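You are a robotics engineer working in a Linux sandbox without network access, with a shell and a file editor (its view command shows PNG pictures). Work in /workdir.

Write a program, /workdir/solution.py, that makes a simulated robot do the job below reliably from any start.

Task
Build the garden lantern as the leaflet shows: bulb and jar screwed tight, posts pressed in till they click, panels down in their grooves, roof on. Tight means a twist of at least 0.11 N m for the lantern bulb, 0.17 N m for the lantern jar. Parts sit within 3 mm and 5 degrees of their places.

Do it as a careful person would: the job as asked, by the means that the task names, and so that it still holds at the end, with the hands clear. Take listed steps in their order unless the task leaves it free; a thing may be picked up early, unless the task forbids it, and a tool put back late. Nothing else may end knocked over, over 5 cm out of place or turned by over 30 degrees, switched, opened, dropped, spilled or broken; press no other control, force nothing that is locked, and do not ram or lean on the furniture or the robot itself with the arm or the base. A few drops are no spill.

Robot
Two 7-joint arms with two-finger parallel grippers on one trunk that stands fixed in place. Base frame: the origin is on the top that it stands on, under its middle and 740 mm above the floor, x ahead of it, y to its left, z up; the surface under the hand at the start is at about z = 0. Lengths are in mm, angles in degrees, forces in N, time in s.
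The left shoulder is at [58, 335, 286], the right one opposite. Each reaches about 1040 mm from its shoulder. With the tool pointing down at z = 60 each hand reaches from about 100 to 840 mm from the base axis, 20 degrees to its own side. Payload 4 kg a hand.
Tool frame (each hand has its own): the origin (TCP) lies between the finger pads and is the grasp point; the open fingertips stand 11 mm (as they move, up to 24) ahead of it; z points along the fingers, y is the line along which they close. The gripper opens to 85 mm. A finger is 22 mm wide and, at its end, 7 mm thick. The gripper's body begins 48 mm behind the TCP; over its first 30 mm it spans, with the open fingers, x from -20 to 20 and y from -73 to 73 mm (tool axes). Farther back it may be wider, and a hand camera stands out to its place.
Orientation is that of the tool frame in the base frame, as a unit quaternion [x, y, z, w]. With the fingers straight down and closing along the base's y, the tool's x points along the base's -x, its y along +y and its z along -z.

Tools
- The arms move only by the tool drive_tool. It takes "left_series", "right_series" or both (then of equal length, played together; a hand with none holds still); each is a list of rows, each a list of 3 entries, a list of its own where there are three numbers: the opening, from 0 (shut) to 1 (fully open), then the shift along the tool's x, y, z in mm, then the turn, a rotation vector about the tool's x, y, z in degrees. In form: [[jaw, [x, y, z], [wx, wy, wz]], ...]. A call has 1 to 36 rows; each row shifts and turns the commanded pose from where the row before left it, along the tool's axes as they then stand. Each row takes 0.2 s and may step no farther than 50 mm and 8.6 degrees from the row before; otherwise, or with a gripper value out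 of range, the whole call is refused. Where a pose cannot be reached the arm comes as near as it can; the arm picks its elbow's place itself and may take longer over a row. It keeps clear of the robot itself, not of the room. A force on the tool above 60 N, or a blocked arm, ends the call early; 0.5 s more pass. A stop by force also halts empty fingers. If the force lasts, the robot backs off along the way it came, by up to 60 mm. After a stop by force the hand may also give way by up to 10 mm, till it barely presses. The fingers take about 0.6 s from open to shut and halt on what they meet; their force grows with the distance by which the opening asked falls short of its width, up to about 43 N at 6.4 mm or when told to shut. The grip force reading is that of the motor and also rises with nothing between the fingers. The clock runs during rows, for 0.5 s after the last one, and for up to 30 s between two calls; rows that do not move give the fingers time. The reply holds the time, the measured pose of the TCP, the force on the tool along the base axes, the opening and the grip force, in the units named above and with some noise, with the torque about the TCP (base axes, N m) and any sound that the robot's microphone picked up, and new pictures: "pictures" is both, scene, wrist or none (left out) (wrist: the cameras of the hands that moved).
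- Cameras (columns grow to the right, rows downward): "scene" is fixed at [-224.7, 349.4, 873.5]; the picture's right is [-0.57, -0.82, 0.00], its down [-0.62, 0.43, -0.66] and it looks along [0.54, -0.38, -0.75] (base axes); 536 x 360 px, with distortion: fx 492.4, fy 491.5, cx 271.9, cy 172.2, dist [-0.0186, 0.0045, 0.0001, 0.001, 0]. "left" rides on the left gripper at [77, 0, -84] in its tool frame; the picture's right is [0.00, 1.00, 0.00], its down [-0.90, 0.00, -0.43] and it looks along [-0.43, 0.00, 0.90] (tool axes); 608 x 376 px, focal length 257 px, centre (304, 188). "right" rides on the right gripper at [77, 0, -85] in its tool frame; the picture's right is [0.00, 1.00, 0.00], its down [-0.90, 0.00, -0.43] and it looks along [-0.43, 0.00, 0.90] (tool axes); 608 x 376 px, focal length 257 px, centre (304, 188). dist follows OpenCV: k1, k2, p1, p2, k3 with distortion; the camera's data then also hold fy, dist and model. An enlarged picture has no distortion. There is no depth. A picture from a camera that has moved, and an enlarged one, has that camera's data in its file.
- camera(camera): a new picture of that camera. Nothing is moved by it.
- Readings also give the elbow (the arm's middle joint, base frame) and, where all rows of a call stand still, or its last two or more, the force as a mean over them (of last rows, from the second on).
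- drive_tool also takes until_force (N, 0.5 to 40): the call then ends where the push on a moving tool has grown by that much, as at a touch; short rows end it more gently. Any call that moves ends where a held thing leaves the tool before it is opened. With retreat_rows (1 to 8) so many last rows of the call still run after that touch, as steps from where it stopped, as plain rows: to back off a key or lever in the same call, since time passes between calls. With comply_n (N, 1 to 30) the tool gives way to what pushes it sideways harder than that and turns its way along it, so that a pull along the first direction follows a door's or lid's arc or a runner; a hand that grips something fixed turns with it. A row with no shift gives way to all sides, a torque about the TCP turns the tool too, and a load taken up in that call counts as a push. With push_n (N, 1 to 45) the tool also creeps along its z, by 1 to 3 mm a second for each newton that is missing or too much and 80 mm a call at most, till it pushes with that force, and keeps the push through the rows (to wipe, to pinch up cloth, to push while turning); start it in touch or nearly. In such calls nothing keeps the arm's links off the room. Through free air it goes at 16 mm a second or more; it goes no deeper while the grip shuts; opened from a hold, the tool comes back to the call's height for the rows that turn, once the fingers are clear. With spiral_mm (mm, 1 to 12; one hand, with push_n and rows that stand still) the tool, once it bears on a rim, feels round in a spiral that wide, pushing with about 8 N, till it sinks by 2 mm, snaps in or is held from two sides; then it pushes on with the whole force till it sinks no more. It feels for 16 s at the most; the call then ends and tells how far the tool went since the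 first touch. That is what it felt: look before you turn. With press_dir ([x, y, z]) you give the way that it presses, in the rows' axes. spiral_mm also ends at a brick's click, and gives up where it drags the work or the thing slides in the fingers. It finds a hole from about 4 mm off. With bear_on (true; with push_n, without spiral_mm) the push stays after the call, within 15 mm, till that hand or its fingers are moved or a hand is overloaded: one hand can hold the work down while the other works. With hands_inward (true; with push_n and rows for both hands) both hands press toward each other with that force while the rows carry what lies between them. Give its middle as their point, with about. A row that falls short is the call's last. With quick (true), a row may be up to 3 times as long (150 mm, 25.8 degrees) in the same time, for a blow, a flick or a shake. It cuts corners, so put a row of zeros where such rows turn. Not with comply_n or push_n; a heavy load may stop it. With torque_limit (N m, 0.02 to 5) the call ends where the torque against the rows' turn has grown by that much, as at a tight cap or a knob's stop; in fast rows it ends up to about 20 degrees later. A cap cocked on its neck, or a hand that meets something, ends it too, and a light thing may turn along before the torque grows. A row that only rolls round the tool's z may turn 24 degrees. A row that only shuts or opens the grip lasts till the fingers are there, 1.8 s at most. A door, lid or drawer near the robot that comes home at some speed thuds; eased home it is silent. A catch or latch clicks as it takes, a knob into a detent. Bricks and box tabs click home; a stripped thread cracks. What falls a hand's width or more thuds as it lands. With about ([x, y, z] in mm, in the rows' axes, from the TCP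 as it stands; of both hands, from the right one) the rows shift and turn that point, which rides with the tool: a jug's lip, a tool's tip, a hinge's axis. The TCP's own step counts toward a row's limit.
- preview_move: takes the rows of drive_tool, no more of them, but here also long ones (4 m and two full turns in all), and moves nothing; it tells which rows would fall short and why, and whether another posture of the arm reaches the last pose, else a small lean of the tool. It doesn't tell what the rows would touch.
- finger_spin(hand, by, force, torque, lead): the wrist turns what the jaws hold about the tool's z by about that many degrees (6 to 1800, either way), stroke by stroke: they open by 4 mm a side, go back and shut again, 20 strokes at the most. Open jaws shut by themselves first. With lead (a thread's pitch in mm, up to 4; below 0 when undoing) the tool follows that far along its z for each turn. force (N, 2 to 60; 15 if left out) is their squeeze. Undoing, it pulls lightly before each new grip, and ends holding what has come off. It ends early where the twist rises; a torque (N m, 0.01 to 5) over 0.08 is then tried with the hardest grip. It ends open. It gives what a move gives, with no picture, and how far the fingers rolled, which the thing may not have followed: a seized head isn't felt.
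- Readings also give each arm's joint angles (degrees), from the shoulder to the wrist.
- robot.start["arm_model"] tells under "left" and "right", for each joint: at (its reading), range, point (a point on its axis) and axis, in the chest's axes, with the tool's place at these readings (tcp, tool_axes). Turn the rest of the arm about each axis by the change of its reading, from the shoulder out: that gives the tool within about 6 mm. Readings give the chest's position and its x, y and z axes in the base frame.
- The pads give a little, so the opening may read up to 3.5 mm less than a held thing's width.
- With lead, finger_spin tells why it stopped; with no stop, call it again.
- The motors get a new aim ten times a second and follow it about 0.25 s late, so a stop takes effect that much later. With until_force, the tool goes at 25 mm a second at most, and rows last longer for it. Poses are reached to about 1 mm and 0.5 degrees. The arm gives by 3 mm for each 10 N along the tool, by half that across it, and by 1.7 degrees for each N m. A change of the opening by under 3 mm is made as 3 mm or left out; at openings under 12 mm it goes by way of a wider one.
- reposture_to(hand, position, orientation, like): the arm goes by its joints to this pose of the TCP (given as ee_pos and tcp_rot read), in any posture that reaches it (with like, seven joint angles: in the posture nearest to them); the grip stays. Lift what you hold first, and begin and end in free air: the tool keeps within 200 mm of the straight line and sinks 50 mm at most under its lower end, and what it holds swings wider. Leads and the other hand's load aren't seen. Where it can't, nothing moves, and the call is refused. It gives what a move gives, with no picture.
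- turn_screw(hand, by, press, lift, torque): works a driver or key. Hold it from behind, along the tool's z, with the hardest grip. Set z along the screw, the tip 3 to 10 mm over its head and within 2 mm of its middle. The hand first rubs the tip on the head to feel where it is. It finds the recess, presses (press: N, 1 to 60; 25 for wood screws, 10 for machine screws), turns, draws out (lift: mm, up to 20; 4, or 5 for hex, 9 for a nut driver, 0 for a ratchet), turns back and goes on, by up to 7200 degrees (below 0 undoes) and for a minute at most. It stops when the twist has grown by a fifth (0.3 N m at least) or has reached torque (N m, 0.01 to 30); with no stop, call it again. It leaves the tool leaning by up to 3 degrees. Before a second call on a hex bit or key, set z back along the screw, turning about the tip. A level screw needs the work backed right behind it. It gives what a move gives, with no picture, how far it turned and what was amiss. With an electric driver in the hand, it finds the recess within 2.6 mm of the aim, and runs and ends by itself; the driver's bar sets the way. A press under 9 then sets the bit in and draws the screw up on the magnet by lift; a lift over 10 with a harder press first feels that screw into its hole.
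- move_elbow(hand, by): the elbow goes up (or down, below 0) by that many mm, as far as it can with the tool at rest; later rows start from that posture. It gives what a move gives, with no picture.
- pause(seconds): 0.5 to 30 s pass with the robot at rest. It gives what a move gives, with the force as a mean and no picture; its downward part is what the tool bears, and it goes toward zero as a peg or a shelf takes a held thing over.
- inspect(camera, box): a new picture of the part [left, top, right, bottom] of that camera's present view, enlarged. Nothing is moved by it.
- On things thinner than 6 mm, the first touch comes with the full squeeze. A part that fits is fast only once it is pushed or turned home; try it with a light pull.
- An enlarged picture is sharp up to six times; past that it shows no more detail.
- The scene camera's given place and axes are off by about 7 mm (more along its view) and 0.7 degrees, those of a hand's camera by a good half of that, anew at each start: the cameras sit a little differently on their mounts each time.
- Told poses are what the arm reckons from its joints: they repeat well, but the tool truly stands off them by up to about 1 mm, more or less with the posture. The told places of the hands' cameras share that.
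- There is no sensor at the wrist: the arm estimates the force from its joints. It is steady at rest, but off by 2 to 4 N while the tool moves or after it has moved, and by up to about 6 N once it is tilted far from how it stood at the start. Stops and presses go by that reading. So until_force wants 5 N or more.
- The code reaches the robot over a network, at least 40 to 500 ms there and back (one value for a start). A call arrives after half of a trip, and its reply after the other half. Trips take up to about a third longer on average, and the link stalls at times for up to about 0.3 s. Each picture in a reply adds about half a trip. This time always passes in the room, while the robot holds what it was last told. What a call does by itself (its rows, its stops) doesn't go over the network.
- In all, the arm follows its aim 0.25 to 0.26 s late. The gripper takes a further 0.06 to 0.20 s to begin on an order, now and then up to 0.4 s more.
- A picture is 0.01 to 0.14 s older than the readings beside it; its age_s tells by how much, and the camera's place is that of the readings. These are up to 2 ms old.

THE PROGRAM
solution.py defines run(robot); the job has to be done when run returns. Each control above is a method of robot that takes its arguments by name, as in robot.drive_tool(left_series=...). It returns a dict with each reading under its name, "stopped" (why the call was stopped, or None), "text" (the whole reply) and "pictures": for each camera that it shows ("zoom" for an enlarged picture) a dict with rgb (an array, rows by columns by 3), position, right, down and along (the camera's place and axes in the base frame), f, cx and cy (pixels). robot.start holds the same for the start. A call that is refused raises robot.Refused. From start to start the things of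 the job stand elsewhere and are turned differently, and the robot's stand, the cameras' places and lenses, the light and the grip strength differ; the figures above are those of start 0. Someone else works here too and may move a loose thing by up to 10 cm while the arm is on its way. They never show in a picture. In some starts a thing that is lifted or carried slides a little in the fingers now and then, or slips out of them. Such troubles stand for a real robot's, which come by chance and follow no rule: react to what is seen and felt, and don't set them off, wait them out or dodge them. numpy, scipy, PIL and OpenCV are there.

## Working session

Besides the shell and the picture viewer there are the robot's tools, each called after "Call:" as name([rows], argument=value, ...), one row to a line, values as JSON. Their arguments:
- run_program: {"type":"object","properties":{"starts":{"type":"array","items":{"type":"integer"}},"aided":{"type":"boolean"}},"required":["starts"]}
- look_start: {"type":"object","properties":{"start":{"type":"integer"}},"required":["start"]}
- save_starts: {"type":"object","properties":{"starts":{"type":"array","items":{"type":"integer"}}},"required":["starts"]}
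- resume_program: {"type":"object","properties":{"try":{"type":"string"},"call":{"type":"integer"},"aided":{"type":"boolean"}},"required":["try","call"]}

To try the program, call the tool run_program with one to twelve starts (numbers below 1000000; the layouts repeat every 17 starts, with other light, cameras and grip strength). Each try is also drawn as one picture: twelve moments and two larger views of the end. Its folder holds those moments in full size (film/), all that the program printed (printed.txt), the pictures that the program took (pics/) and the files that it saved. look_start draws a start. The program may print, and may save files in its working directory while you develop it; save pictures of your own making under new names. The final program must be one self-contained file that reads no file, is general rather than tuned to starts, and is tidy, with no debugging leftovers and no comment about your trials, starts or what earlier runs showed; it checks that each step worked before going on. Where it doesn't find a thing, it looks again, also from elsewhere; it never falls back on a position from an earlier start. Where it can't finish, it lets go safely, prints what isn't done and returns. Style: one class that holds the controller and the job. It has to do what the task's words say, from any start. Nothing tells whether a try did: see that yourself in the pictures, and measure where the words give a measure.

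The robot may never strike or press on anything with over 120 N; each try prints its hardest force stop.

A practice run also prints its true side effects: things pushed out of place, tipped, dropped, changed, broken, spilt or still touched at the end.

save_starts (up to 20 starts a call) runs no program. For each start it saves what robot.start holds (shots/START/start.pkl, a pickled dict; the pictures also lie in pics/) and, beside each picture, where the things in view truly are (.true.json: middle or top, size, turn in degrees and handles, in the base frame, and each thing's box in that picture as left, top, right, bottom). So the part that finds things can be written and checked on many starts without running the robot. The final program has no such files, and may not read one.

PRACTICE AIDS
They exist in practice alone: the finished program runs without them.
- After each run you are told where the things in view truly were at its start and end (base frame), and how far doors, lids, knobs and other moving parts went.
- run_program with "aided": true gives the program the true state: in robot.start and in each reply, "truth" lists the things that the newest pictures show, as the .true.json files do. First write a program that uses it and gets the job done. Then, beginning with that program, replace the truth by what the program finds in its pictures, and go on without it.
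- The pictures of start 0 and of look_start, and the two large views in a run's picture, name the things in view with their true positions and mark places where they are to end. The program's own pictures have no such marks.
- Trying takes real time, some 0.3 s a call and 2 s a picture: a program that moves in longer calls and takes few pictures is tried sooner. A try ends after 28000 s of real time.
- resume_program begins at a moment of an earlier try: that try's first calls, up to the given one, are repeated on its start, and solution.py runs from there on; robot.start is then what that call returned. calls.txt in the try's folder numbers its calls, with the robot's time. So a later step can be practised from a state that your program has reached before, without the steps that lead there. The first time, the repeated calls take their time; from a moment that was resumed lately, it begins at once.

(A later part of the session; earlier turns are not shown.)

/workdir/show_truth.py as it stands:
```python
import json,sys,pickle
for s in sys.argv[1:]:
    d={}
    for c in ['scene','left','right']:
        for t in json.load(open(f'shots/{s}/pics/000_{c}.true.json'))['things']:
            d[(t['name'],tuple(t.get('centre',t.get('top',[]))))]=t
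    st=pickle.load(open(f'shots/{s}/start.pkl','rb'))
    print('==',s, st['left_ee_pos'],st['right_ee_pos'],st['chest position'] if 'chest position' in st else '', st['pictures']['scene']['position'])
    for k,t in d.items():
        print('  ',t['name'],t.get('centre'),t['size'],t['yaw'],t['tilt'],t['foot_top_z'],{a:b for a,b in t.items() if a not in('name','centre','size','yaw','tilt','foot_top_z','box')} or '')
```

View /workdir/v/scenes0.png

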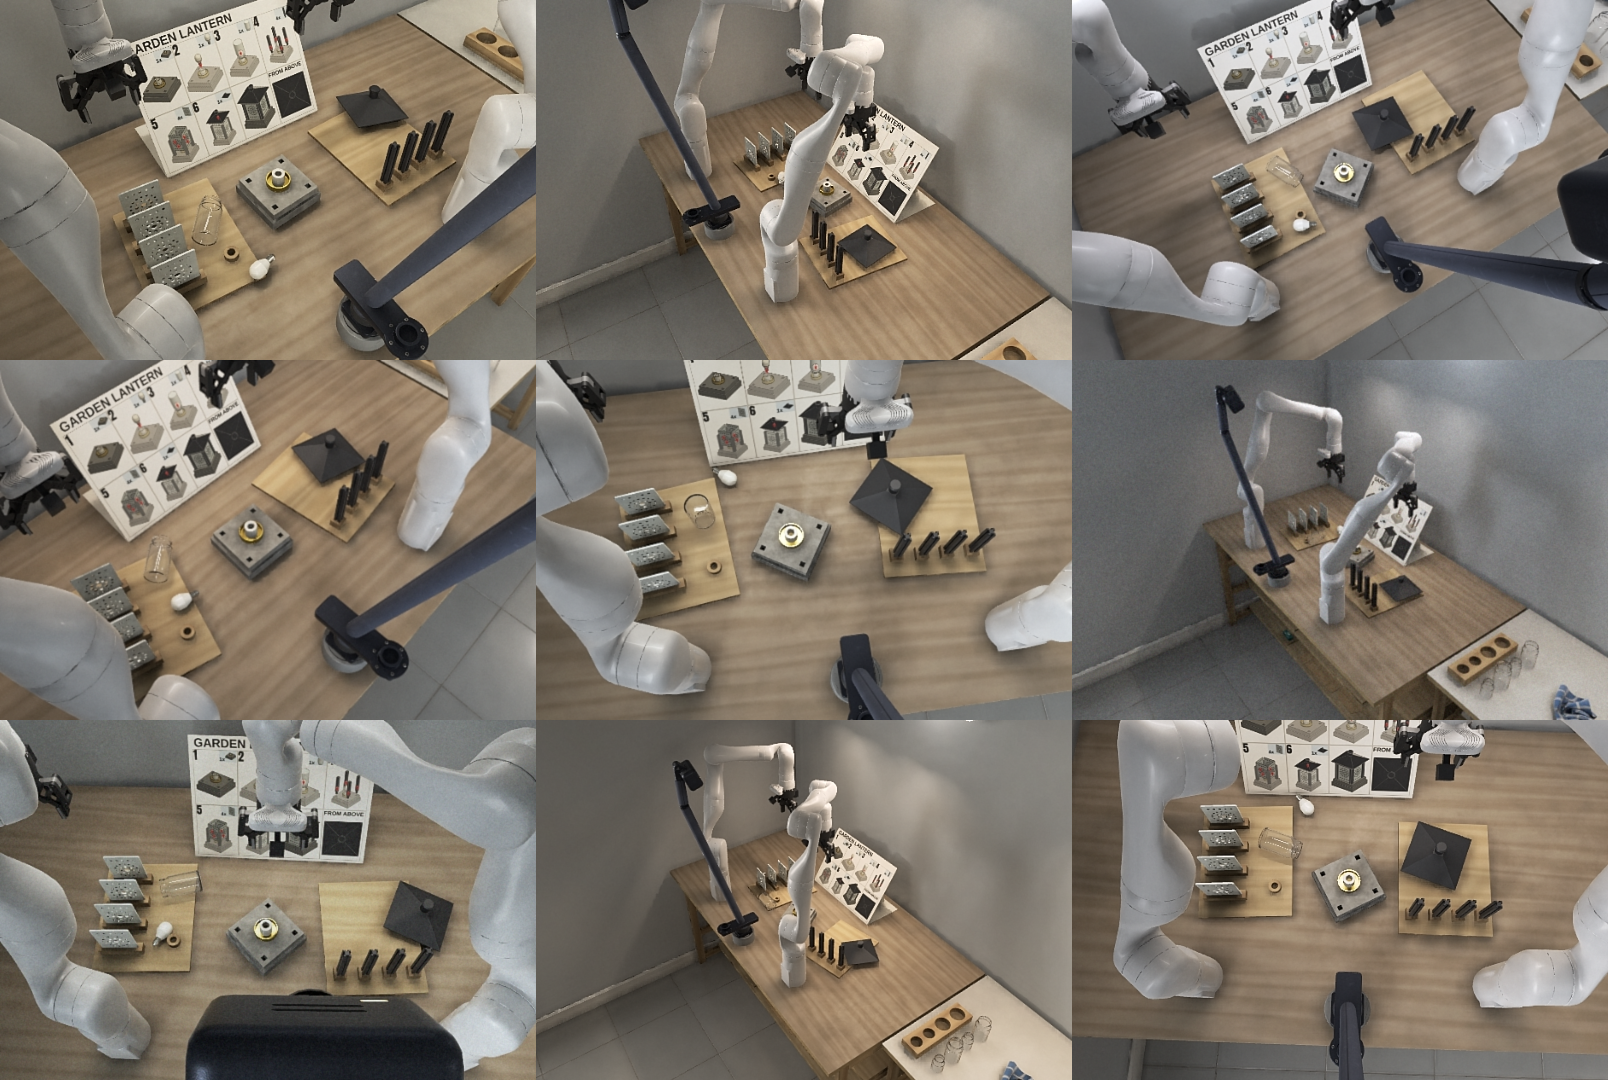

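View /workdir/v/scenes1.png

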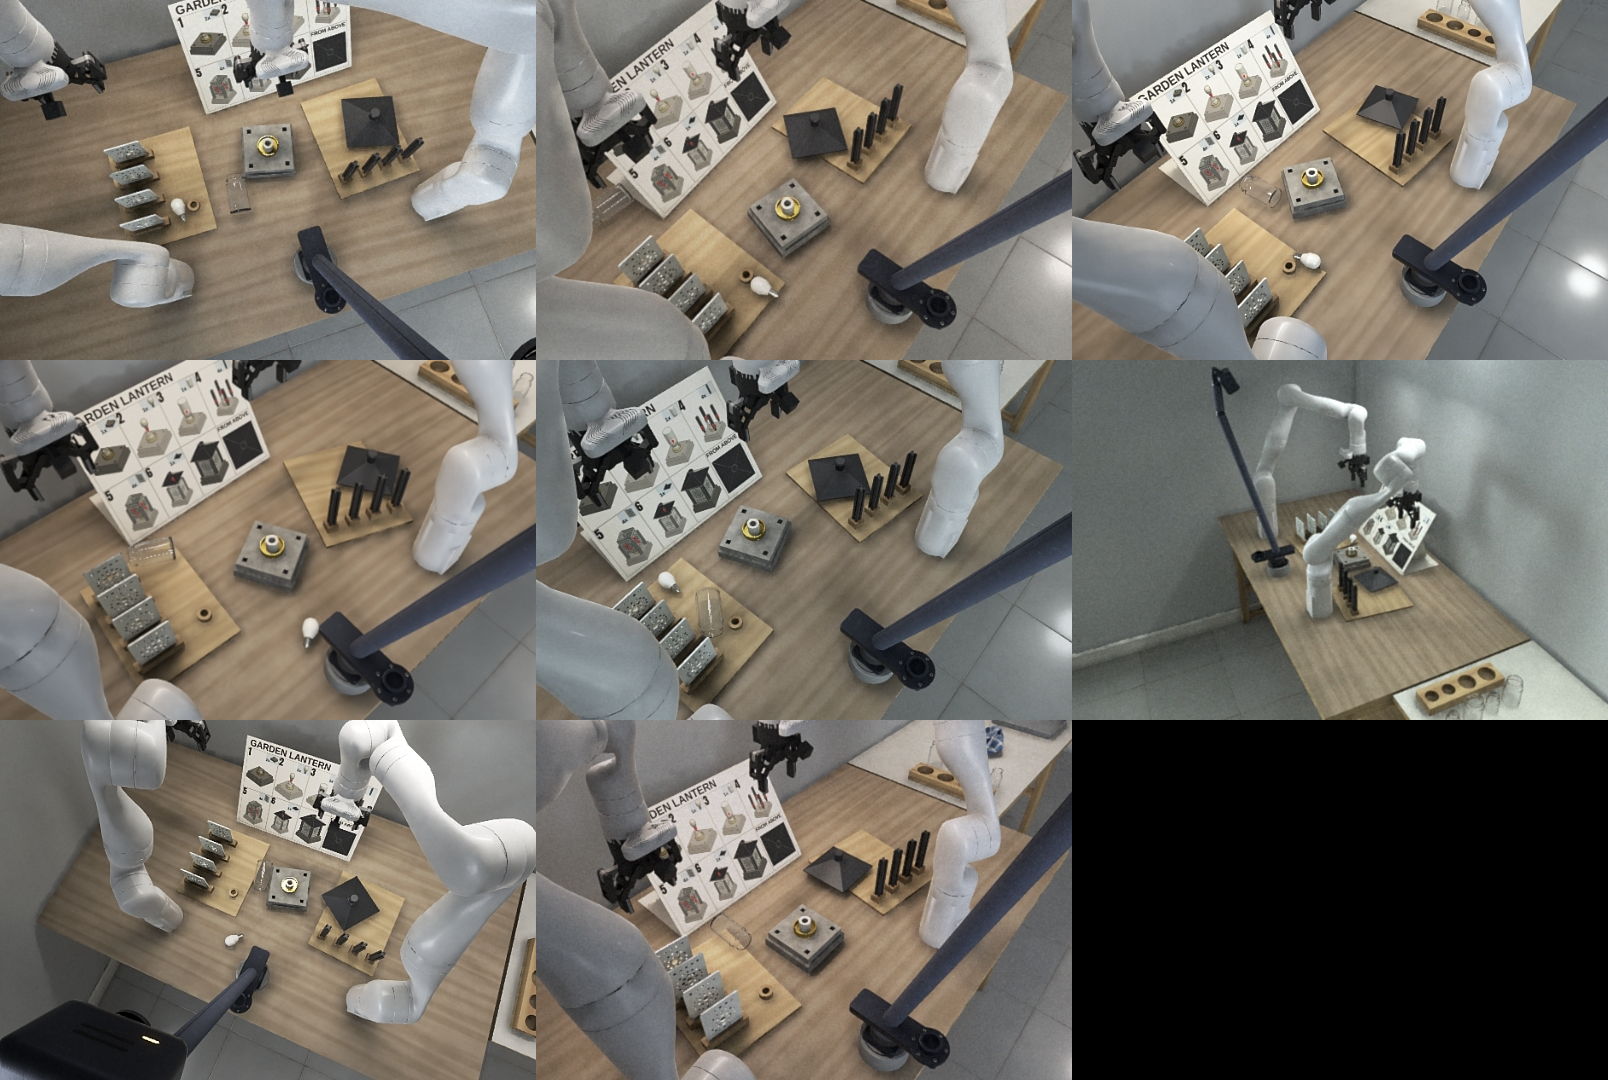

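```bash
cd /workdir; cat > exlib.py <<'E'
import numpy as np, cv2, pickle, time, os
from scipy.spatial.transform import Rotation as Rot, Slerp
DOWN=np.diag([-1.,1,-1])
def Rz(a): return Rot.from_euler('z',a,degrees=True).as_matrix()
def Ry(a): return Rot.from_euler('y',a,degrees=True).as_matrix()
def Rx(a): return Rot.from_euler('x',a,degrees=True).as_matrix()
class B:
    def __init__(s,robot):
        s.r=robot; s.last=robot.start; s.jaw={h:1. for h in('left','right')}; s.n=0
    def pose(s,h):
        return np.array(s.last[h+'_ee_pos'],float), Rot.from_quat(s.last[h+'_tcp_rot']).as_matrix()
    def move(s,h,p,R=None,jaw=None,step=45,astep=8,hold=0,**kw):
        p0,R0=s.pose(h)
        if R is None:R=R0
        if p is None:p=p0
        p=np.array(p,float)
        if jaw is not None:s.jaw[h]=jaw
        rv=Rot.from_matrix(R0.T@R).as_rotvec(degrees=True)
        n=int(max(1,np.ceil(np.linalg.norm(p-p0)/step),np.ceil(np.linalg.norm(rv)/astep)))
        rows=[];Rc=R0
        for i in range(n):
            rows.append([s.jaw[h],(Rc.T@(p-p0)/n).tolist(),(rv/n).tolist()])
            Rc=Rc@Rot.from_rotvec(rv/n,degrees=True).as_matrix()
        rows+=[[s.jaw[h],[0,0,0],[0,0,0]]]*hold
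        for i in range(0,len(rows),36):
            s.last=s.r.drive_tool(**{h+'_series':rows[i:i+36]},**kw)
            if s.last['stopped']:break
        p1,R1=s.pose(h)
        print(h,'t',s.last['clock'],'to',p.round(1),'err',(p1-p).round(1),Rot.from_matrix(R1@R.T).as_rotvec(degrees=True).round(1),'F',s.last[h+'_contact_force'],'w',s.last[h+'_grip_width'],'q',s.last[h+'_joint angles'],s.last['stopped'])
        return s.last
    def look(s,h,target,dist,R):
        # camera axis through target
        a=R@np.array([-.43,0,.903]); c=np.array(target)-a*dist
        return s.move(h,c-R@np.array([77,0,-84.]),R)
    def snap(s,h,name,box=None):
        r=s.r.camera(camera=h) if box is None else s.r.inspect(camera=h,box=[int(b) for b in box])
        pic=list(r['pictures'].values())[0]
        cv2.imwrite(name+'.png',pic['rgb'][...,::-1])
        pickle.dump(r,open(name+'.pkl','wb'))
        return r
    def zoom(s,h,name,z):
        return s.snap(h,name,[304-304/z,188-188/z,304+304/z,188+188/z])
E
cat > e1.py <<'E'
def run(robot):
    b=B(robot)
    print(os.getcwd(), os.listdir('.'), os.path.exists('/workdir/exlib.py'))
    print(robot.start['truth'])
    r=b.snap('scene','leaf_s',[125,0,325,180]); print(r['text'],{k:v for k,v in r['pictures']['zoom'].items() if k!='rgb'},r['pictures']['zoom']['rgb'].shape, r.keys())
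    b.move('left',[400,300,330],DOWN)
    r=b.move('right',[330,-68,330],Ry(-25)@DOWN); print(r['text'])
    b.snap('right','leaf_r')
    b.move('right',[330,-68,380],Ry(-45)@DOWN)
    b.snap('right','leaf_r2')
    for i,x in enumerate([190,300]):
        for j,y in enumerate([10,70]):
            r=b.snap('right',f'leaf_{i}{j}',[x,y,x+130,y+80])
    print(r['text'],{k:v for k,v in r['pictures']['zoom'].items() if k!='rgb'},r['pictures']['zoom']['rgb'].shape, r.keys())
    V=Ry(25.5)@DOWN
    b.look('right',[330,-36,50],250,V); b.snap('right','pl0'); b.zoom('right','pl1',2.2);b.zoom('right','pl1b',5)
    b.look('right',[330,-36,50],230,Ry(-15)@DOWN); b.zoom('right','pl2',2.2);b.zoom('right','pl2b',4)
    b.move('right',[300,-100,300],DOWN)
    b.look('right',[221,-325,140],200,V); b.snap('right','po0'); b.zoom('right','po1',2.5);b.zoom('right','po2',6)
    b.look('right',[423,-386,40],250,DOWN); b.zoom('right','ro1',2)
    b.look('left',[300,200,0],450,V); b.snap('left','ov')
    b.look('left',[336,131,35],280,V); b.zoom('left','jar1',3.5)
    b.look('left',[191,93,25],280,V); b.zoom('left','bulb1',5)
    b.look('left',[241,244,65],300,DOWN); b.zoom('left','pan1',3)
    b.snap('scene','sc')
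E
cat exlib.py e1.py > solution.py
```

```text
(no output)
```

Call:
run_program(starts=[0], aided=true)

```text
start 0: the program ran to its end; ended at 23 s after 33 calls; force stops 0; side effects: none; picture: runs/002_start0/film.png
truly, at the start (base frame, mm): lantern plinth middle [330.0, -36.0, 40.0], turned 95.0 degrees; pierced panel middle [241.0, 244.0, 65.0], turned -95.0 degrees; pierced panel middle [301.0, 239.0, 65.0], turned -95.0 degrees; pierced panel middle [361.0, 234.0, 65.0], turned -95.0 degrees; pierced panel middle [420.0, 229.0, 65.0], turned -95.0 degrees; lantern roof middle [423.0, -386.0, 44.0], turned -106.0 degrees; lantern bulb middle [191.0, 93.0, 25.0], turned -166.0 degrees; lantern jar middle [336.0, 131.0, 35.0], turned 51.0 degrees; grooved post middle [218.0, -244.0, 77.0], turned -88.0 degrees; grooved post middle [220.0, -298.0, 77.0], turned -88.0 degrees; grooved post middle [222.0, -352.0, 77.0], turned -88.0 degrees; grooved post middle [224.0, -406.0, 77.0], turned -88.0 degrees; lantern leaflet middle [601.0, -68.0, 133.0], turned -91.0 degrees; panel board middle [327.0, 192.0, 16.0], turned -95.0 degrees; post board middle [316.0, -322.0, 14.0], turned -88.0 degrees
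truly, at the end (base frame, mm): lantern plinth middle [330.0, -36.0, 40.0], turned 95.0 degrees; pierced panel middle [241.0, 244.0, 65.0], turned -95.0 degrees; pierced panel middle [301.0, 239.0, 65.0], turned -95.0 degrees; pierced panel middle [361.0, 234.0, 65.0], turned -95.0 degrees; pierced panel middle [420.0, 229.0, 65.0], turned -95.0 degrees; lantern roof middle [423.0, -386.0, 44.0], turned -106.0 degrees; lantern bulb middle [191.0, 93.0, 25.0], turned -166.0 degrees; lantern jar middle [336.0, 131.0, 35.0], turned 51.0 degrees; grooved post middle [218.0, -244.0, 77.0], turned -88.0 degrees; grooved post middle [220.0, -298.0, 77.0], turned -88.0 degrees; grooved post middle [222.0, -352.0, 77.0], turned -88.0 degrees; grooved post middle [224.0, -406.0, 77.0], turned -88.0 degrees; post board middle [316.0, -322.0, 14.0], turned -88.0 degrees; panel board middle [327.0, 192.0, 16.0], turned -95.0 degrees; lantern leaflet middle [601.0, -68.0, 133.0], turned -91.0 degrees
e: 0.1
left_joint angles: [-48.5, 11.7, -63.7, 96.1, 10.7, 78.9, 163.3]
left_elbow: [105.9, 396.0, 699.2]
right_ee_pos: [329.2, -68.3, 330.7]
right_tcp_rot: [0.0, 0.976, -0.002, 0.22]
right_contact_force: [0.7, -0.4, 0.3]
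right_torque: [0.11, 0.13, -0.11]
right_grip_width: 85.0
right_finger_force: 0.2
right_joint angles: [-13.9, 6.5, -81.4, 106.7, 33.0, 65.6, 100.9]
right_elbow: [98.0, -350.1, 705.0]
right joints allow a turn about the tool's z of: [280.0, -110.0]
chest position: [0.1, -0.0, 285.8]
chest axes: [[1.0, 0.0, 0.0], [0.0, 1.0, 0.0], [0.0, 0.0, 1.0]]
right t 4.7 to [330. -68. 380.] err [ 0.6 -0.1 -1.1] [ 0.4  0.4 -0.1] F [-0.1, 0.8, -0.4] w 85.0 q [-11.9, -16.4, -70.1, 112.4, 28.6, 52.6, 105.6] None
4.68 times; it has an f, cx and cy of its own {'position': array([216.5, -68. , 385.7]), 'right': array([0.0014, 1.    , 0.0068]), 'down': array([ 0.3398, -0.0068,  0.9405]), 'along': array([ 0.9405,  0.0011, -0.3398]), 'f': 1204.0, 'cx': 18.7, 'cy': 552.8, 'age_s': 0.034} (376, 608, 3) dict_keys(['stopped', 'text', '4.68 times; it has an f, cx and cy of its own', 'truth', 'pictures'])
right t 8.1 to [363.5 -36.  191.1] err [ 0.5 -0.2  0.8] [0.1 0.  0.2] F [2.3, 0.4, 0.7] w 85.0 q [-125.3, -42.4, -137.8, 81.2, -33.1, 92.9, 172.1] None
right t 10.2 to [276.8 -36.  163.8] err [ 0.7 -0.7 -0.8] [-0.2 -0.1 -0.4] F [0.8, 1.2, -0.2] w 85.0 q [-71.7, -25.8, -117.6, 120.4, -17.7, 38.4, 142.4] None
right t 11.8 to [ 300. -100.  300.] err [-0.7  0.5  0.1] [ 0.1 -0.1  0.5] F [0.4, 1.0, 0.0] w 85.0 q [-81.6, -11.6, -111.3, 102.0, -11.2, 74.0, 153.4] None
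right t 14.5 to [ 254.5 -325.   231.1] err [ 8.  47.7 15.4] [-0.5 -5.4 -0.3] F [2.2, 1.2, 0.5] w 85.0 q [-169.5, -6.5, -174.4, 115.6, -2.0, 78.1, 175.6] None
right t 15.6 to [ 392.5 -386.   181.8] err [-122.2  103.6   60.8] [-1.3 18.9 -0.5] F [1.6, 1.1, 0.2] w 85.0 q [-169.1, -6.8, -173.7, 115.6, -1.1, 76.6, 175.3] None
left t 17.1 to [333.6 200.  341.1] err [-0.9 -0.6  0.4] [0.1 0.  0.1] F [2.2, 0.5, -0.2] w 85.0 q [-20.7, 27.1, -60.2, 84.6, 7.2, 101.5, 139.4] None
left t 18.7 to [369.5 131.  206.1] err [ 1.1 -0.7 -0.7] [0.  0.2 0.1] F [-0.5, 1.7, 0.1] w 85.0 q [-6.4, 42.2, -53.4, 88.6, 15.2, 83.7, 131.3] None
left t 20.3 to [224.5  93.  196.1] err [-0.9  1.1  0.2] [ 0.1 -0.2  0.1] F [1.1, 1.1, -2.0] w 85.0 q [-2.7, 32.4, -59.6, 110.0, 7.3, 67.6, 120.1] None
left t 22.9 to [189.  244.  251.9] err [ 1.6  0.5 -1.3] [-0.7 -0.1 -0.6] F [-0.8, -0.7, 0.0] w 85.0 q [-19.3, -23.4, -30.6, 131.2, -13.2, 69.5, 175.9] None
```

```bash
cd /workdir; ls runs/002_start0 runs/002_start0/*/; head -c 1500 runs/002_start0/printed.txt; cat runs/002_start0/calls.txt | cut -c1-200| head -20
```

```text
runs/002_start0:
bulb1.pkl
bulb1.png
calls.txt
film
film.png
jar1.pkl
jar1.png
leaf_00.pkl
leaf_00.png
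leaf_01.pkl
leaf_01.png
leaf_10.pkl
leaf_10.png
leaf_11.pkl
leaf_11.png
leaf_r.pkl
leaf_r.png
leaf_r2.pkl
leaf_r2.png
leaf_s.pkl
leaf_s.png
ov.pkl
ov.png
pan1.pkl
pan1.png
pics
pl0.pkl
pl0.png
pl1.pkl
pl1.png
pl1b.pkl
pl1b.png
pl2.pkl
pl2.png
pl2b.pkl
pl2b.png
po0.pkl
po0.png
po1.pkl
po1.png
po2.pkl
po2.png
printed.txt
ro1.pkl
ro1.png
sc.pkl
sc.png
solution.py

runs/002_start0/film/:
00_0s.png
01_5s.png
02_5s.png
03_10s.png
04_10s.png
05_16s.png
06_16s.png
07_23s.png
08_23s.png
09_23s.png
10_23s.png
11_23s.png

runs/002_start0/pics/:
000_left.json
000_left.png
000_right.json
000_right.png
000_scene.json
000_scene.png
001_zoom.json
001_zoom.png
004_right.json
004_right.png
006_right.json
006_right.png
007_zoom.json
007_zoom.png
008_zoom.json
008_zoom.png
009_zoom.json
009_zoom.png
011_zoom.json
011_zoom.png
013_right.json
013_right.png
014_zoom.json
014_zoom.png
015_zoom.json
015_zoom.png
018_zoom.json
018_zoom.png
019_zoom.json
019_zoom.png
022_right.json
022_right.png
023_zoom.json
023_zoom.png
024_zoom.json
024_zoom.png
027_zoom.json
027_zoom.png
029_left.json
029_left.png
031_zoom.json
031_zoom.png
033_zoom.json
033_zoom.png
036_zoom.json
036_zoom.png
037_scene.json
037_scene.png
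/workdir/runs/002_start0 ['.link', 'solution.py', 'printed.txt', 'pics'] True
[{'name': 'lantern plinth', 'centre': [330.0, -36.0, 40.0], 'size': [132.0, 132.0, 79.0], 'yaw': 95.0, 'tilt': 0, 'foot_top_z': [0.0, 79.0]}, {'name': 'pierced panel', 'centre': [241.0, 244.0, 65.0], 'size': [81.0, 3.0, 112.0], 'yaw': -95.0, 'tilt': 0, 'foot_top_z': [9.0, 121.0]}, {'name': 'pierced panel', 'centre': [301.0, 239.0, 65.0], 'size': [81.0, 3.0, 112.0], 'yaw': -95.0, 'tilt': 0, 'foot_top_z': [9.0, 121.0]}, {'name': 'pierced panel', 'centre': [361.0, 234.0, 65.0], 'size': [81.0, 3.0, 112.0], 'yaw': -95.0, 'tilt': 0, 'foot_top_z': [9.0, 121.0]}, {'name': 'pierced panel', 'centre': [420.0, 229.0, 65.0], 'size': [81.0, 3.0, 112.0], 'yaw': -95.0, 'tilt': 0, 'foot_top_z': [9.0, 121.0]}, {'name': 'lantern roof', 'centre': [423.0, -386.0, 44.0], 'size': [136.0, 136.0, 71.0], 'yaw': -106.0, 'tilt': 7, 'foot_top_z': [-2.0, 90.0]}, {'name': 'lantern bulb', 'centre': [191.0, 93.0, 25.0], 'size': [31.0, 31.0, 62.0], 'yaw': -166.0, 'tilt': 90, 'foot_top_z': [3.0, 46.0]}, {'name': 'lantern jar', 'centre': [336.0, 131.0, 35.0], 'size': [52.0, 52.0, 95.0], 'yaw': 51.0, 'tilt': 90, 'foot_top_z': [4.0, 66.0]}, {'name': 'grooved post', 'centre': [218.0, -244.0, 77.0], 'size': [16.0, 16.0, 133.0], 'yaw': -88.0, 'tilt': 0, 'foot_top_z': [10.0, 143.0]}, {'name': 'grooved post', 'centre': [220.0, -298.0, 77.0], 'size': [16.0, 16.0, 133.0], 'yaw': -88.0, 'tilt': 0, 'foot_top_z': [10.0, 143.0]}, {'name': 'grooved1 0.1 s inspect
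2 1.5 s drive_tool
3 3.4 s drive_tool
4 3.4 s camera
5 4.7 s drive_tool
6 4.7 s camera
7 4.8 s inspect
8 5.0 s inspect
9 5.1 s inspect
10 5.2 s inspect
11 8.1 s drive_tool
12 8.2 s camera
13 8.3 s inspect
14 8.4 s inspect
15 10.2 s drive_tool
16 10.2 s inspect
17 10.3 s inspect
18 11.8 s drive_tool
19 14.5 s drive_tool
20 14.6 s camera
```

View /workdir/runs/002_start0/film.png

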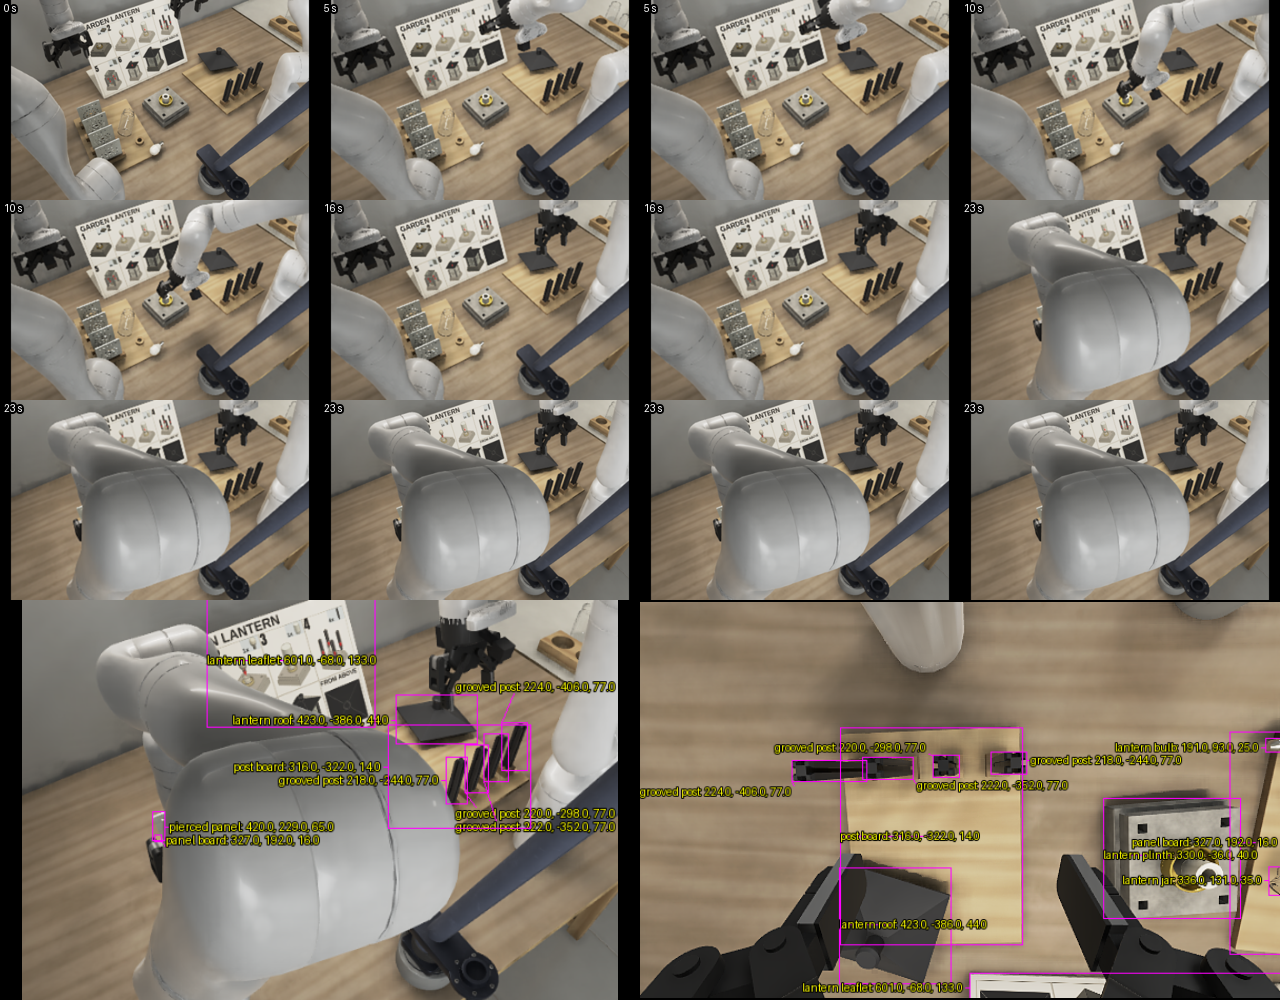

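```bash
cd /workdir; cat > mont.py <<'E'
import sys,cv2,numpy as np
out,cols=sys.argv[1],int(sys.argv[2]); fs=sys.argv[3:]
ims=[]
for f in fs:
    rot=f.endswith(':r'); f=f.replace(':r','')
    im=cv2.imread(f)
    if rot: im=im[::-1,::-1].copy()
    cv2.putText(im,f.split('/')[-1][:-4],(4,14),0,.45,(0,255,255),1); ims.append(im)
H=max(i.shape[0] for i in ims);W=max(i.shape[1] for i in ims)
rows=(len(ims)+cols-1)//cols
m=np.zeros((rows*H,cols*W,3),np.uint8)
for k,i in enumerate(ims): m[k//cols*H:k//cols*H+i.shape[0],k%cols*W:k%cols*W+i.shape[1]]=i
cv2.imwrite(out,m)
E
cd runs/002_start0; python ../../mont.py ../../v/a.png 2 leaf_r2.png:r leaf_s.png leaf_11.png:r leaf_01.png:r leaf_10.png:r leaf_00.png:r;  python ../../mont.py ../../v/b.png 3 pl1.png pl1b.png pl2.png pl2b.png po1.png po2.png jar1.png bulb1.png pan1.png
```

```text
(no output)
```

View /workdir/v/a.png

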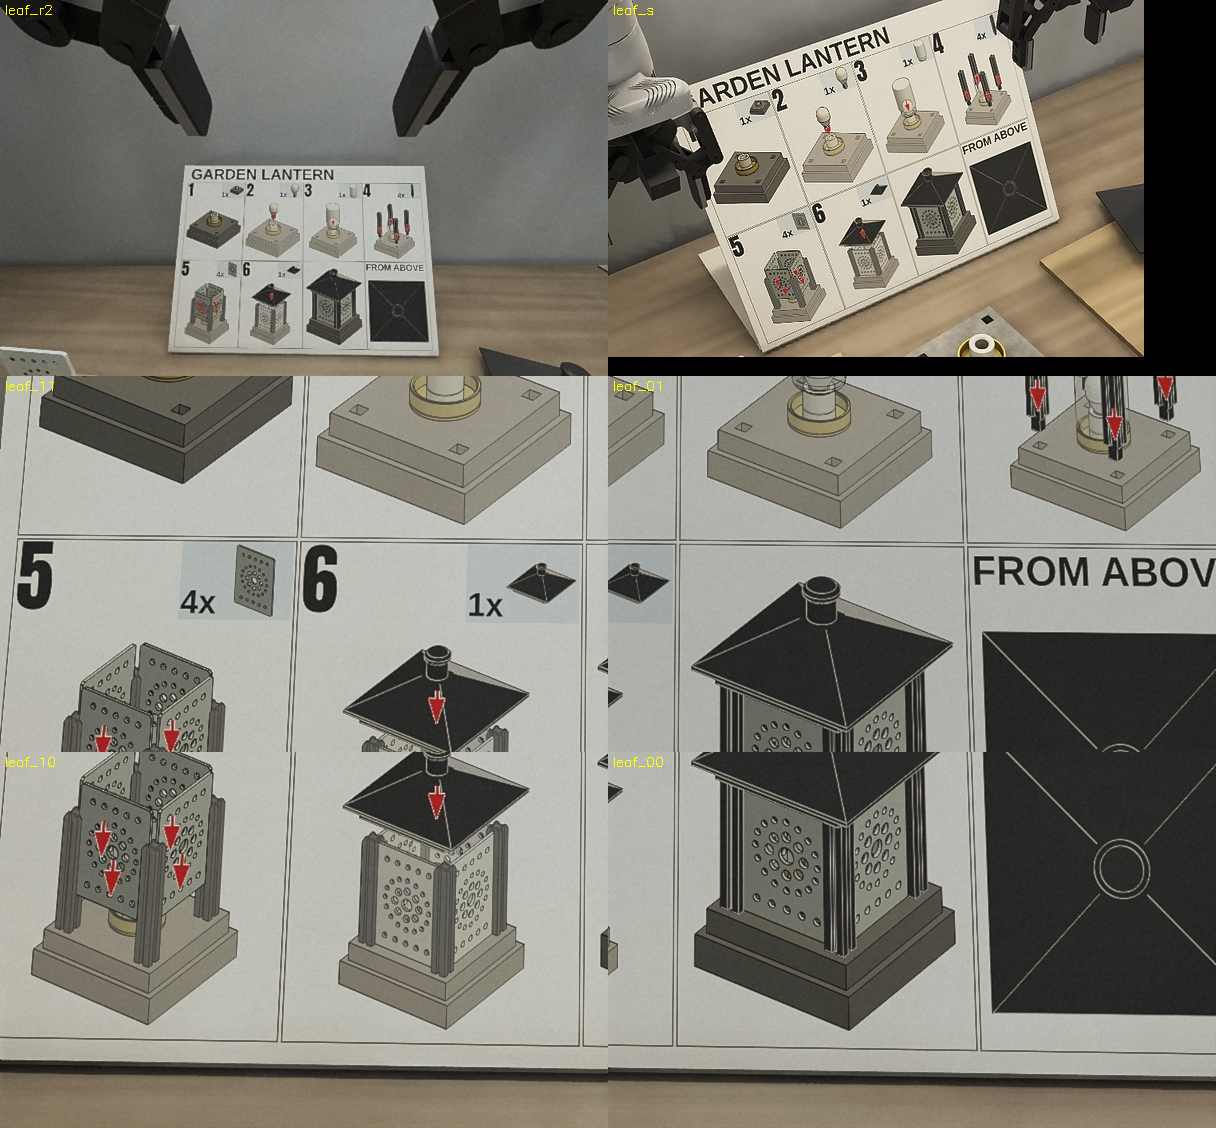

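View /workdir/v/b.png

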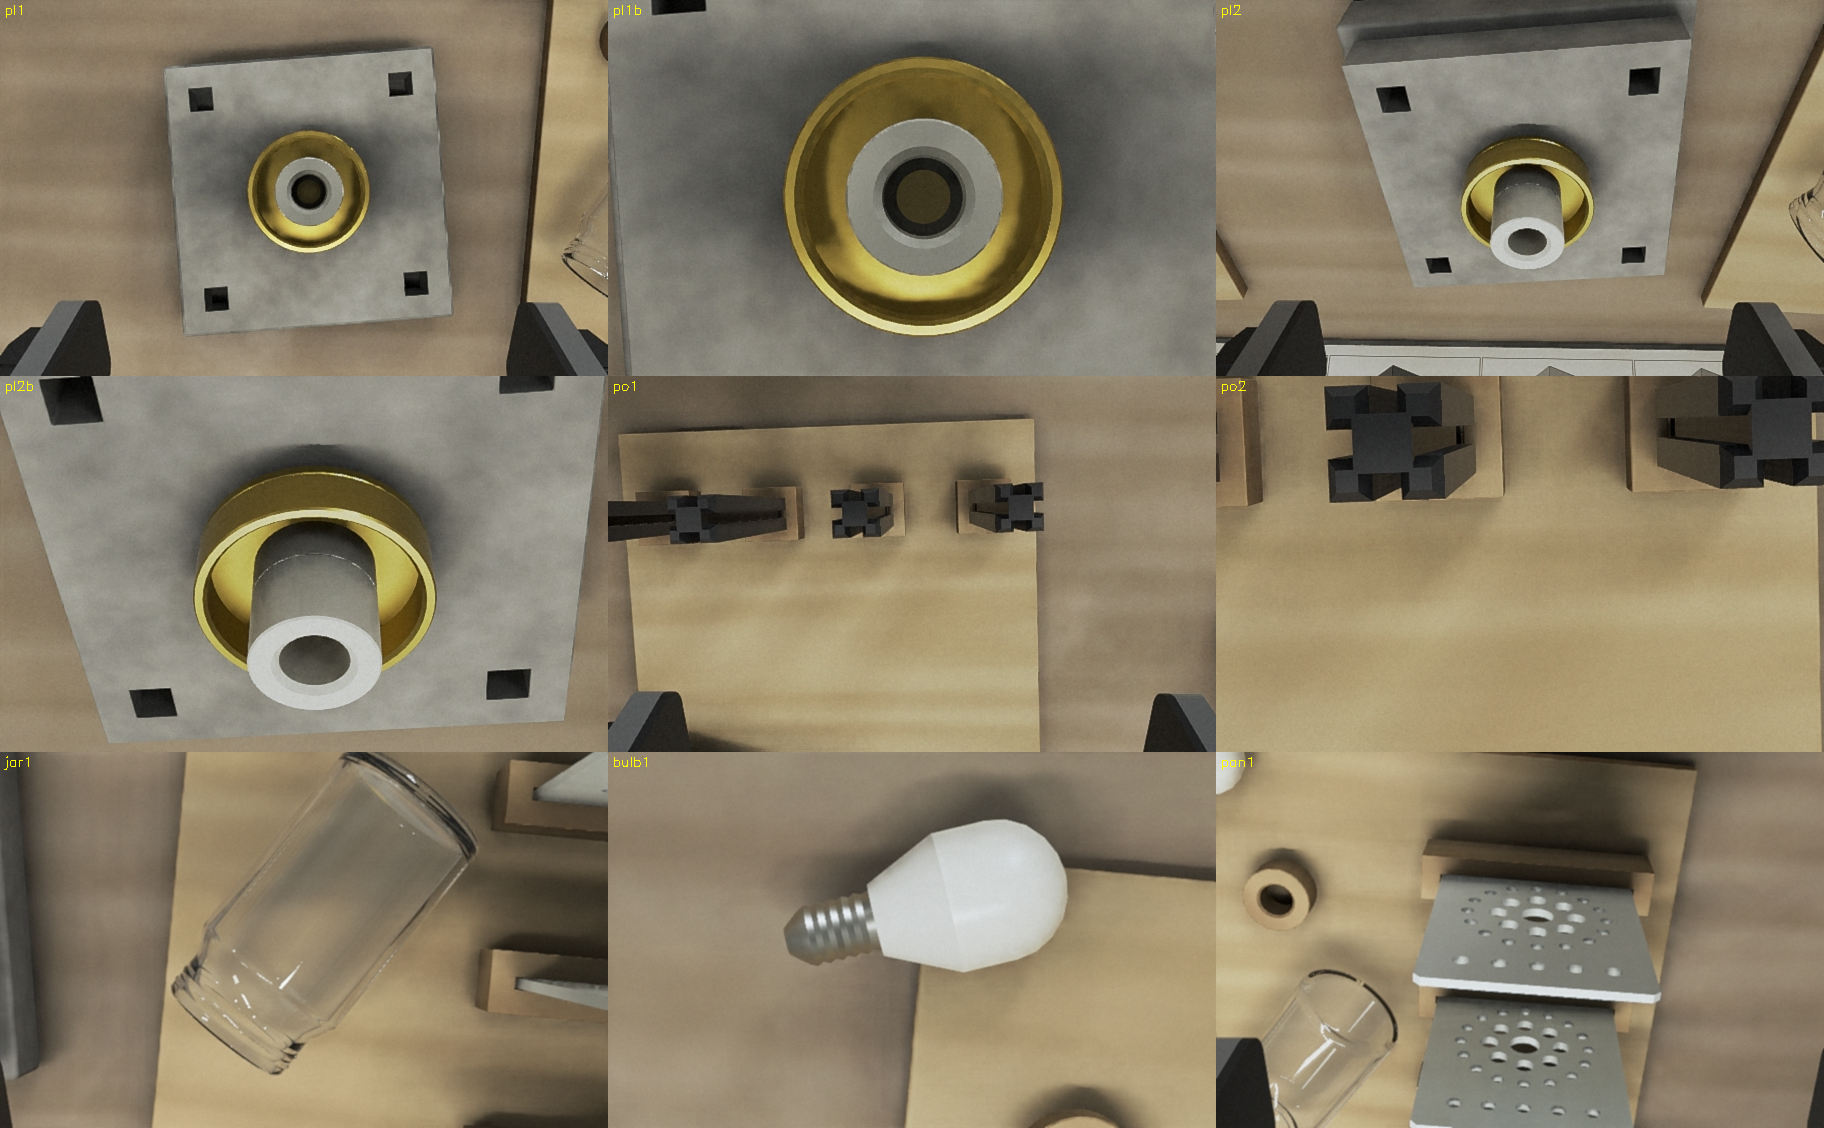

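```bash
cd /workdir; grep -a "^left t\|^right t" runs/002_start0/printed.txt | cut -c1-220 | head -3; cat > kin0.py <<'E'
import pickle,numpy as np
from exlib import *
st=pickle.load(open('shots/0/start.pkl','rb'))
def fk(h,q):
    m=st['arm_model'][h]; R=np.eye(3);t=np.array(st['chest position'])
    P=[];A=[]
    for i in range(7):
        a=np.array(m['axis'][i]);a/=np.linalg.norm(a);p=np.array(m['point'][i])
        P.append(R@p+t);A.append(R@a)
        Ri=Rot.from_rotvec(a*(q[i]-m['at'][i]),degrees=True).as_matrix()
        t=t+R@(p-Ri@p);R=R@Ri
    return R@m['tcp']+t,R@np.array(m['tool_axes']).T,np.array(P),np.array(A)
np.set_printoptions(suppress=True,precision=2,linewidth=150)
if __name__=='__main__':
  for h in('left','right'):
    print(*fk(h,np.zeros(7)),sep='\n')
  seq={'right':[[-30.4, 37.2, -74.2, 86.7, 35.9, 83.1, 135.0],[-13.9, 6.5, -81.4, 106.7, 33.0, 65.6, 100.9],[-11.9, -16.4, -70.1, 112.4, 28.6, 52.6, 105.6],[-125.3, -42.4, -137.8, 81.2, -33.1, 92.9, 172.1],[-71.7, -25.8, -117.6, 120.4, -17.7, 38.4, 142.4],[-81.6, -11.6, -111.3, 102.0, -11.2, 74.0, 153.4]],
  'left':[[-18.8, 31.5, -54.1, 86.4, 25.9, 75.4, 142.2],[-48.5, 11.7, -63.7, 96.1, 10.7, 78.9, 163.3],[-20.7, 27.1, -60.2, 84.6, 7.2, 101.5, 139.4],[-6.4, 42.2, -53.4, 88.6, 15.2, 83.7, 131.3],[-2.7, 32.4, -59.6, 110.0, 7.3, 67.6, 120.1],[-19.3, -23.4, -30.6, 131.2, -13.2, 69.5, 175.9]]}
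  for h,qs in seq.items():
    for qa,qb in zip(qs,qs[1:]):
        p0,R0,*_=fk(h,qa);p1,R1,*_=fk(h,qb);q=np.array(qa)
        rv=Rot.from_matrix(R1@R0.T).as_rotvec()
        for s in np.linspace(0,1,100):
            p,R,P,A=fk(h,q)
            J=np.vstack([np.cross(A,p-P).T/1000,A.T])
            e=np.r_[(p0+(p1-p0)*s-p)/1000,Rot.from_matrix(Rot.from_rotvec(rv*s).as_matrix()@R0@R.T).as_rotvec()]
            q=q+np.degrees(np.linalg.pinv(J)@e)
        print(h,p1,q,q-qb)
E
python kin0.py
```

```text
left t 1.5 to [400. 300. 330.] err [ 0.1  0.  -0.1] [-0.1 -0.2  0. ] F [0.7, 1.2, 0.2] w 85.0 q [-48.8, 11.6, -63.8, 96.2, 10.5, 78.6, 163.4] None
right t 3.4 to [330. -68. 330.] err [-0.8 -0.3  0.7] [-0.2 -0.4 -0. ] F [0.7, -0.4, 0.3] w 85.0 q [-13.9, 6.5, -81.4, 106.7, 33.0, 65.6, 100.9] None
right t 4.7 to [330. -68. 380.] err [ 0.6 -0.1 -1.1] [ 0.4  0.4 -0.1] F [-0.1, 0.8, -0.4] w 85.0 q [-11.9, -16.4, -70.1, 112.4, 28.6, 52.6, 105.6] None
[  60.    328.6  1330.45]
[[-1.  0.  0.]
 [-0. -1. -0.]
 [ 0. -0.  1.]]
[[  60.1   330.    157.5 ]
 [  60.14  335.38  285.8 ]
 [  60.12  341.77  496.19]
 [  60.09  335.38  706.57]
 [  60.12  328.94  915.04]
 [  60.09  328.73 1020.95]
 [  60.07  328.61 1188.45]]
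[[ 0.  0. -1.]
 [-0.  1.  0.]
 [-0. -0.  1.]
 [-0.  1.  0.]
 [ 0. -0.  1.]
 [-0.  1.  0.]
 [ 0. -0.  1.]]
[  59.96 -328.69 1330.49]
[[-1. -0. -0.]
 [ 0. -1. -0.]
 [-0. -0.  1.]]
[[  60.1  -330.    157.5 ]
 [  60.1  -335.33  285.8 ]
 [  60.13 -341.74  496.23]
 [  60.07 -335.34  706.58]
 [  60.01 -328.96  915.01]
 [  60.06 -328.76 1020.99]
 [  60.02 -328.65 1188.39]]
[[ 0.  0.  1.]
 [ 0.  1.  0.]
 [ 0. -0. -1.]
 [ 0.  1.  0.]
 [ 0.  0. -1.]
 [ 0.  1.  0.]
 [ 0.  0. -1.]]
right [329.29 -68.13 330.7 ] [-14.09   6.69 -81.79 106.7   33.22  65.73 100.67] [-0.19  0.19 -0.39  0.    0.22  0.13 -0.23]
right [330.69 -68.19 378.68] [-12.95 -17.34 -70.05 112.4   27.15  51.99 107.13] [-1.05 -0.94  0.05  0.   -1.45 -0.61  1.53]
right [364.17 -36.16 191.88] [-123.78  -43.35 -134.59   81.14  -34.72   94.01  173.59] [ 1.52 -0.95  3.21 -0.06 -1.62  1.11  1.49]
right [277.54 -36.23 162.98] [ -71.52  -25.94 -117.29  120.4   -18.01   38.47  142.72] [ 0.18 -0.14  0.31 -0.   -0.31  0.07  0.32]
right [299.24 -99.81 299.61] [ -82.08  -11.37 -112.04  102.01  -10.93   73.93  153.08] [-0.48  0.23 -0.74  0.01  0.27 -0.07 -0.32]
left [399.52 300.32 329.85] [-48.37  11.64 -63.5   96.1   10.63  78.89 163.38] [ 0.13 -0.06  0.2   0.   -0.07 -0.01  0.08]
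left [332.98 199.37 341.65] [-20.62  27.02 -60.01  84.6    7.13 101.49 139.51] [ 0.08 -0.08  0.19  0.   -0.07 -0.01  0.11]
left [370.46 130.06 205.12] [ -6.34  42.14 -53.27  88.6   15.12  83.68 131.39] [ 0.06 -0.06  0.13  0.   -0.08 -0.02  0.09]
left [223.72  94.38 196.44] [ -2.53  32.22 -59.25 110.01   7.08  67.57 120.38] [ 0.17 -0.18  0.35  0.01 -0.22 -0.03  0.28]
left [190.85 244.71 250.7 ] [-30.7  -26.5  -35.5  131.09 -16.6   71.59 183.93] [-11.4   -3.1   -4.9   -0.11  -3.4    2.09   8.03]
```

Call:
save_starts(starts=[17,31,48,21])

```text
shots/17: start.pkl, pics/000_scene.true.json, pics/000_right.true.json, pics/000_left.true.json
shots/31: start.pkl, pics/000_scene.true.json, pics/000_right.true.json, pics/000_left.true.json
shots/48: start.pkl, pics/000_scene.true.json, pics/000_right.true.json, pics/000_left.true.json
shots/21: start.pkl, pics/000_scene.true.json, pics/000_right.true.json, pics/000_left.true.json
```

```bash
cd /workdir; python show_truth.py 17 31 48 21 | sed 's/\.0//g' | grep -v "panel \[\|post \["
```

```text
== 17 [428.8, 165.5, 257.9] [416, -196.4, 327.3] [0, 0.1, 285.8] [ -521.3 -1594.   1584.8]
   lantern plinth [330, -36, 40] [132, 132, 79] 95 0 [0, 79] 
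   lantern roof [423, -386, 44] [136, 136, 71] -106 7 [-2, 90] 
   lantern bulb [191, 93, 25] [31, 31, 62] -166 90 [3, 46] 
   lantern jar [336, 131, 35] [52, 52, 95] 51 90 [4, 66] 
   panel board [327, 192, 16] [220, 280, 31] -95 0 [0, 31] 
   lantern leaflet [601, -68, 133] [420, 193, 265] -91 0 [0, 265] 
   post board [316, -322, 14] [220, 280, 28] -88 0 [0, 28] 
== 31 [448.8, 100.4, 263] [489, -236.5, 266.8] [0, -0, 285.7] [ -615.8 -1086.5  1077.5]
   lantern plinth [315, -82, 40] [132, 132, 79] -93 0 [0, 79] 
   lantern roof [340, -264, 45] [136, 136, 71] -85 0 [9, 80] 
   lantern bulb [394, 67, 24] [31, 31, 62] 146 90 [6, 42] 
   lantern jar [201, 41, 35] [52, 52, 95] 75 90 [8, 62] 
   lantern leaflet [563, -57, 133] [420, 193, 265] -90 0 [0, 265] 
   panel board [270, 153, 16] [220, 280, 31] -85 0 [0, 31] 
   post board [270, -345, 14] [220, 280, 28] -96 0 [0, 28] 
== 48 [366, 84.7, 360.2] [489.8, -235, 279.5] [0.1, -0.2, 285.8] [-87.2 343.5 823. ]
   lantern plinth [315, -83, 40] [132, 132, 79] -93 0 [0, 79] 
   lantern roof [340, -265, 45] [136, 136, 71] -85 0 [9, 80] 
   lantern bulb [394, 67, 24] [31, 31, 62] 146 90 [6, 42] 
   lantern jar [201, 41, 35] [52, 52, 95] 75 90 [8, 62] 
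   lantern leaflet [563, -58, 133] [420, 193, 265] -90 0 [0, 265] 
   post board [270, -345, 14] [220, 280, 28] -97 0 [0, 28] 
   panel board [270, 153, 16] [220, 280, 31] -85 0 [0, 31] 
== 21 [417.4, 348, 345.7] [375, -27, 355] [-0.2, 0, 285.7] [-96.4 416.8 884.7]
   lantern plinth [298, 92, 40] [132, 132, 79] -120 0 [0, 79] 
   lantern roof [375, -140, 45] [136, 136, 71] 48 0 [9, 80] 
   lantern bulb [474, 226, 15] [31, 31, 62] -38 90 [-6, 37] 
   lantern jar [371, 276, 57] [52, 52, 95] -83 0 [9, 104] 
   panel board [323, 340, 16] [220, 280, 31] -83 0 [0, 31] 
   lantern leaflet [608, 51, 133] [420, 193, 265] -88 0 [0, 265] 
   post board [329, -213, 14] [220, 280, 28] -94 0 [0, 28] 
```

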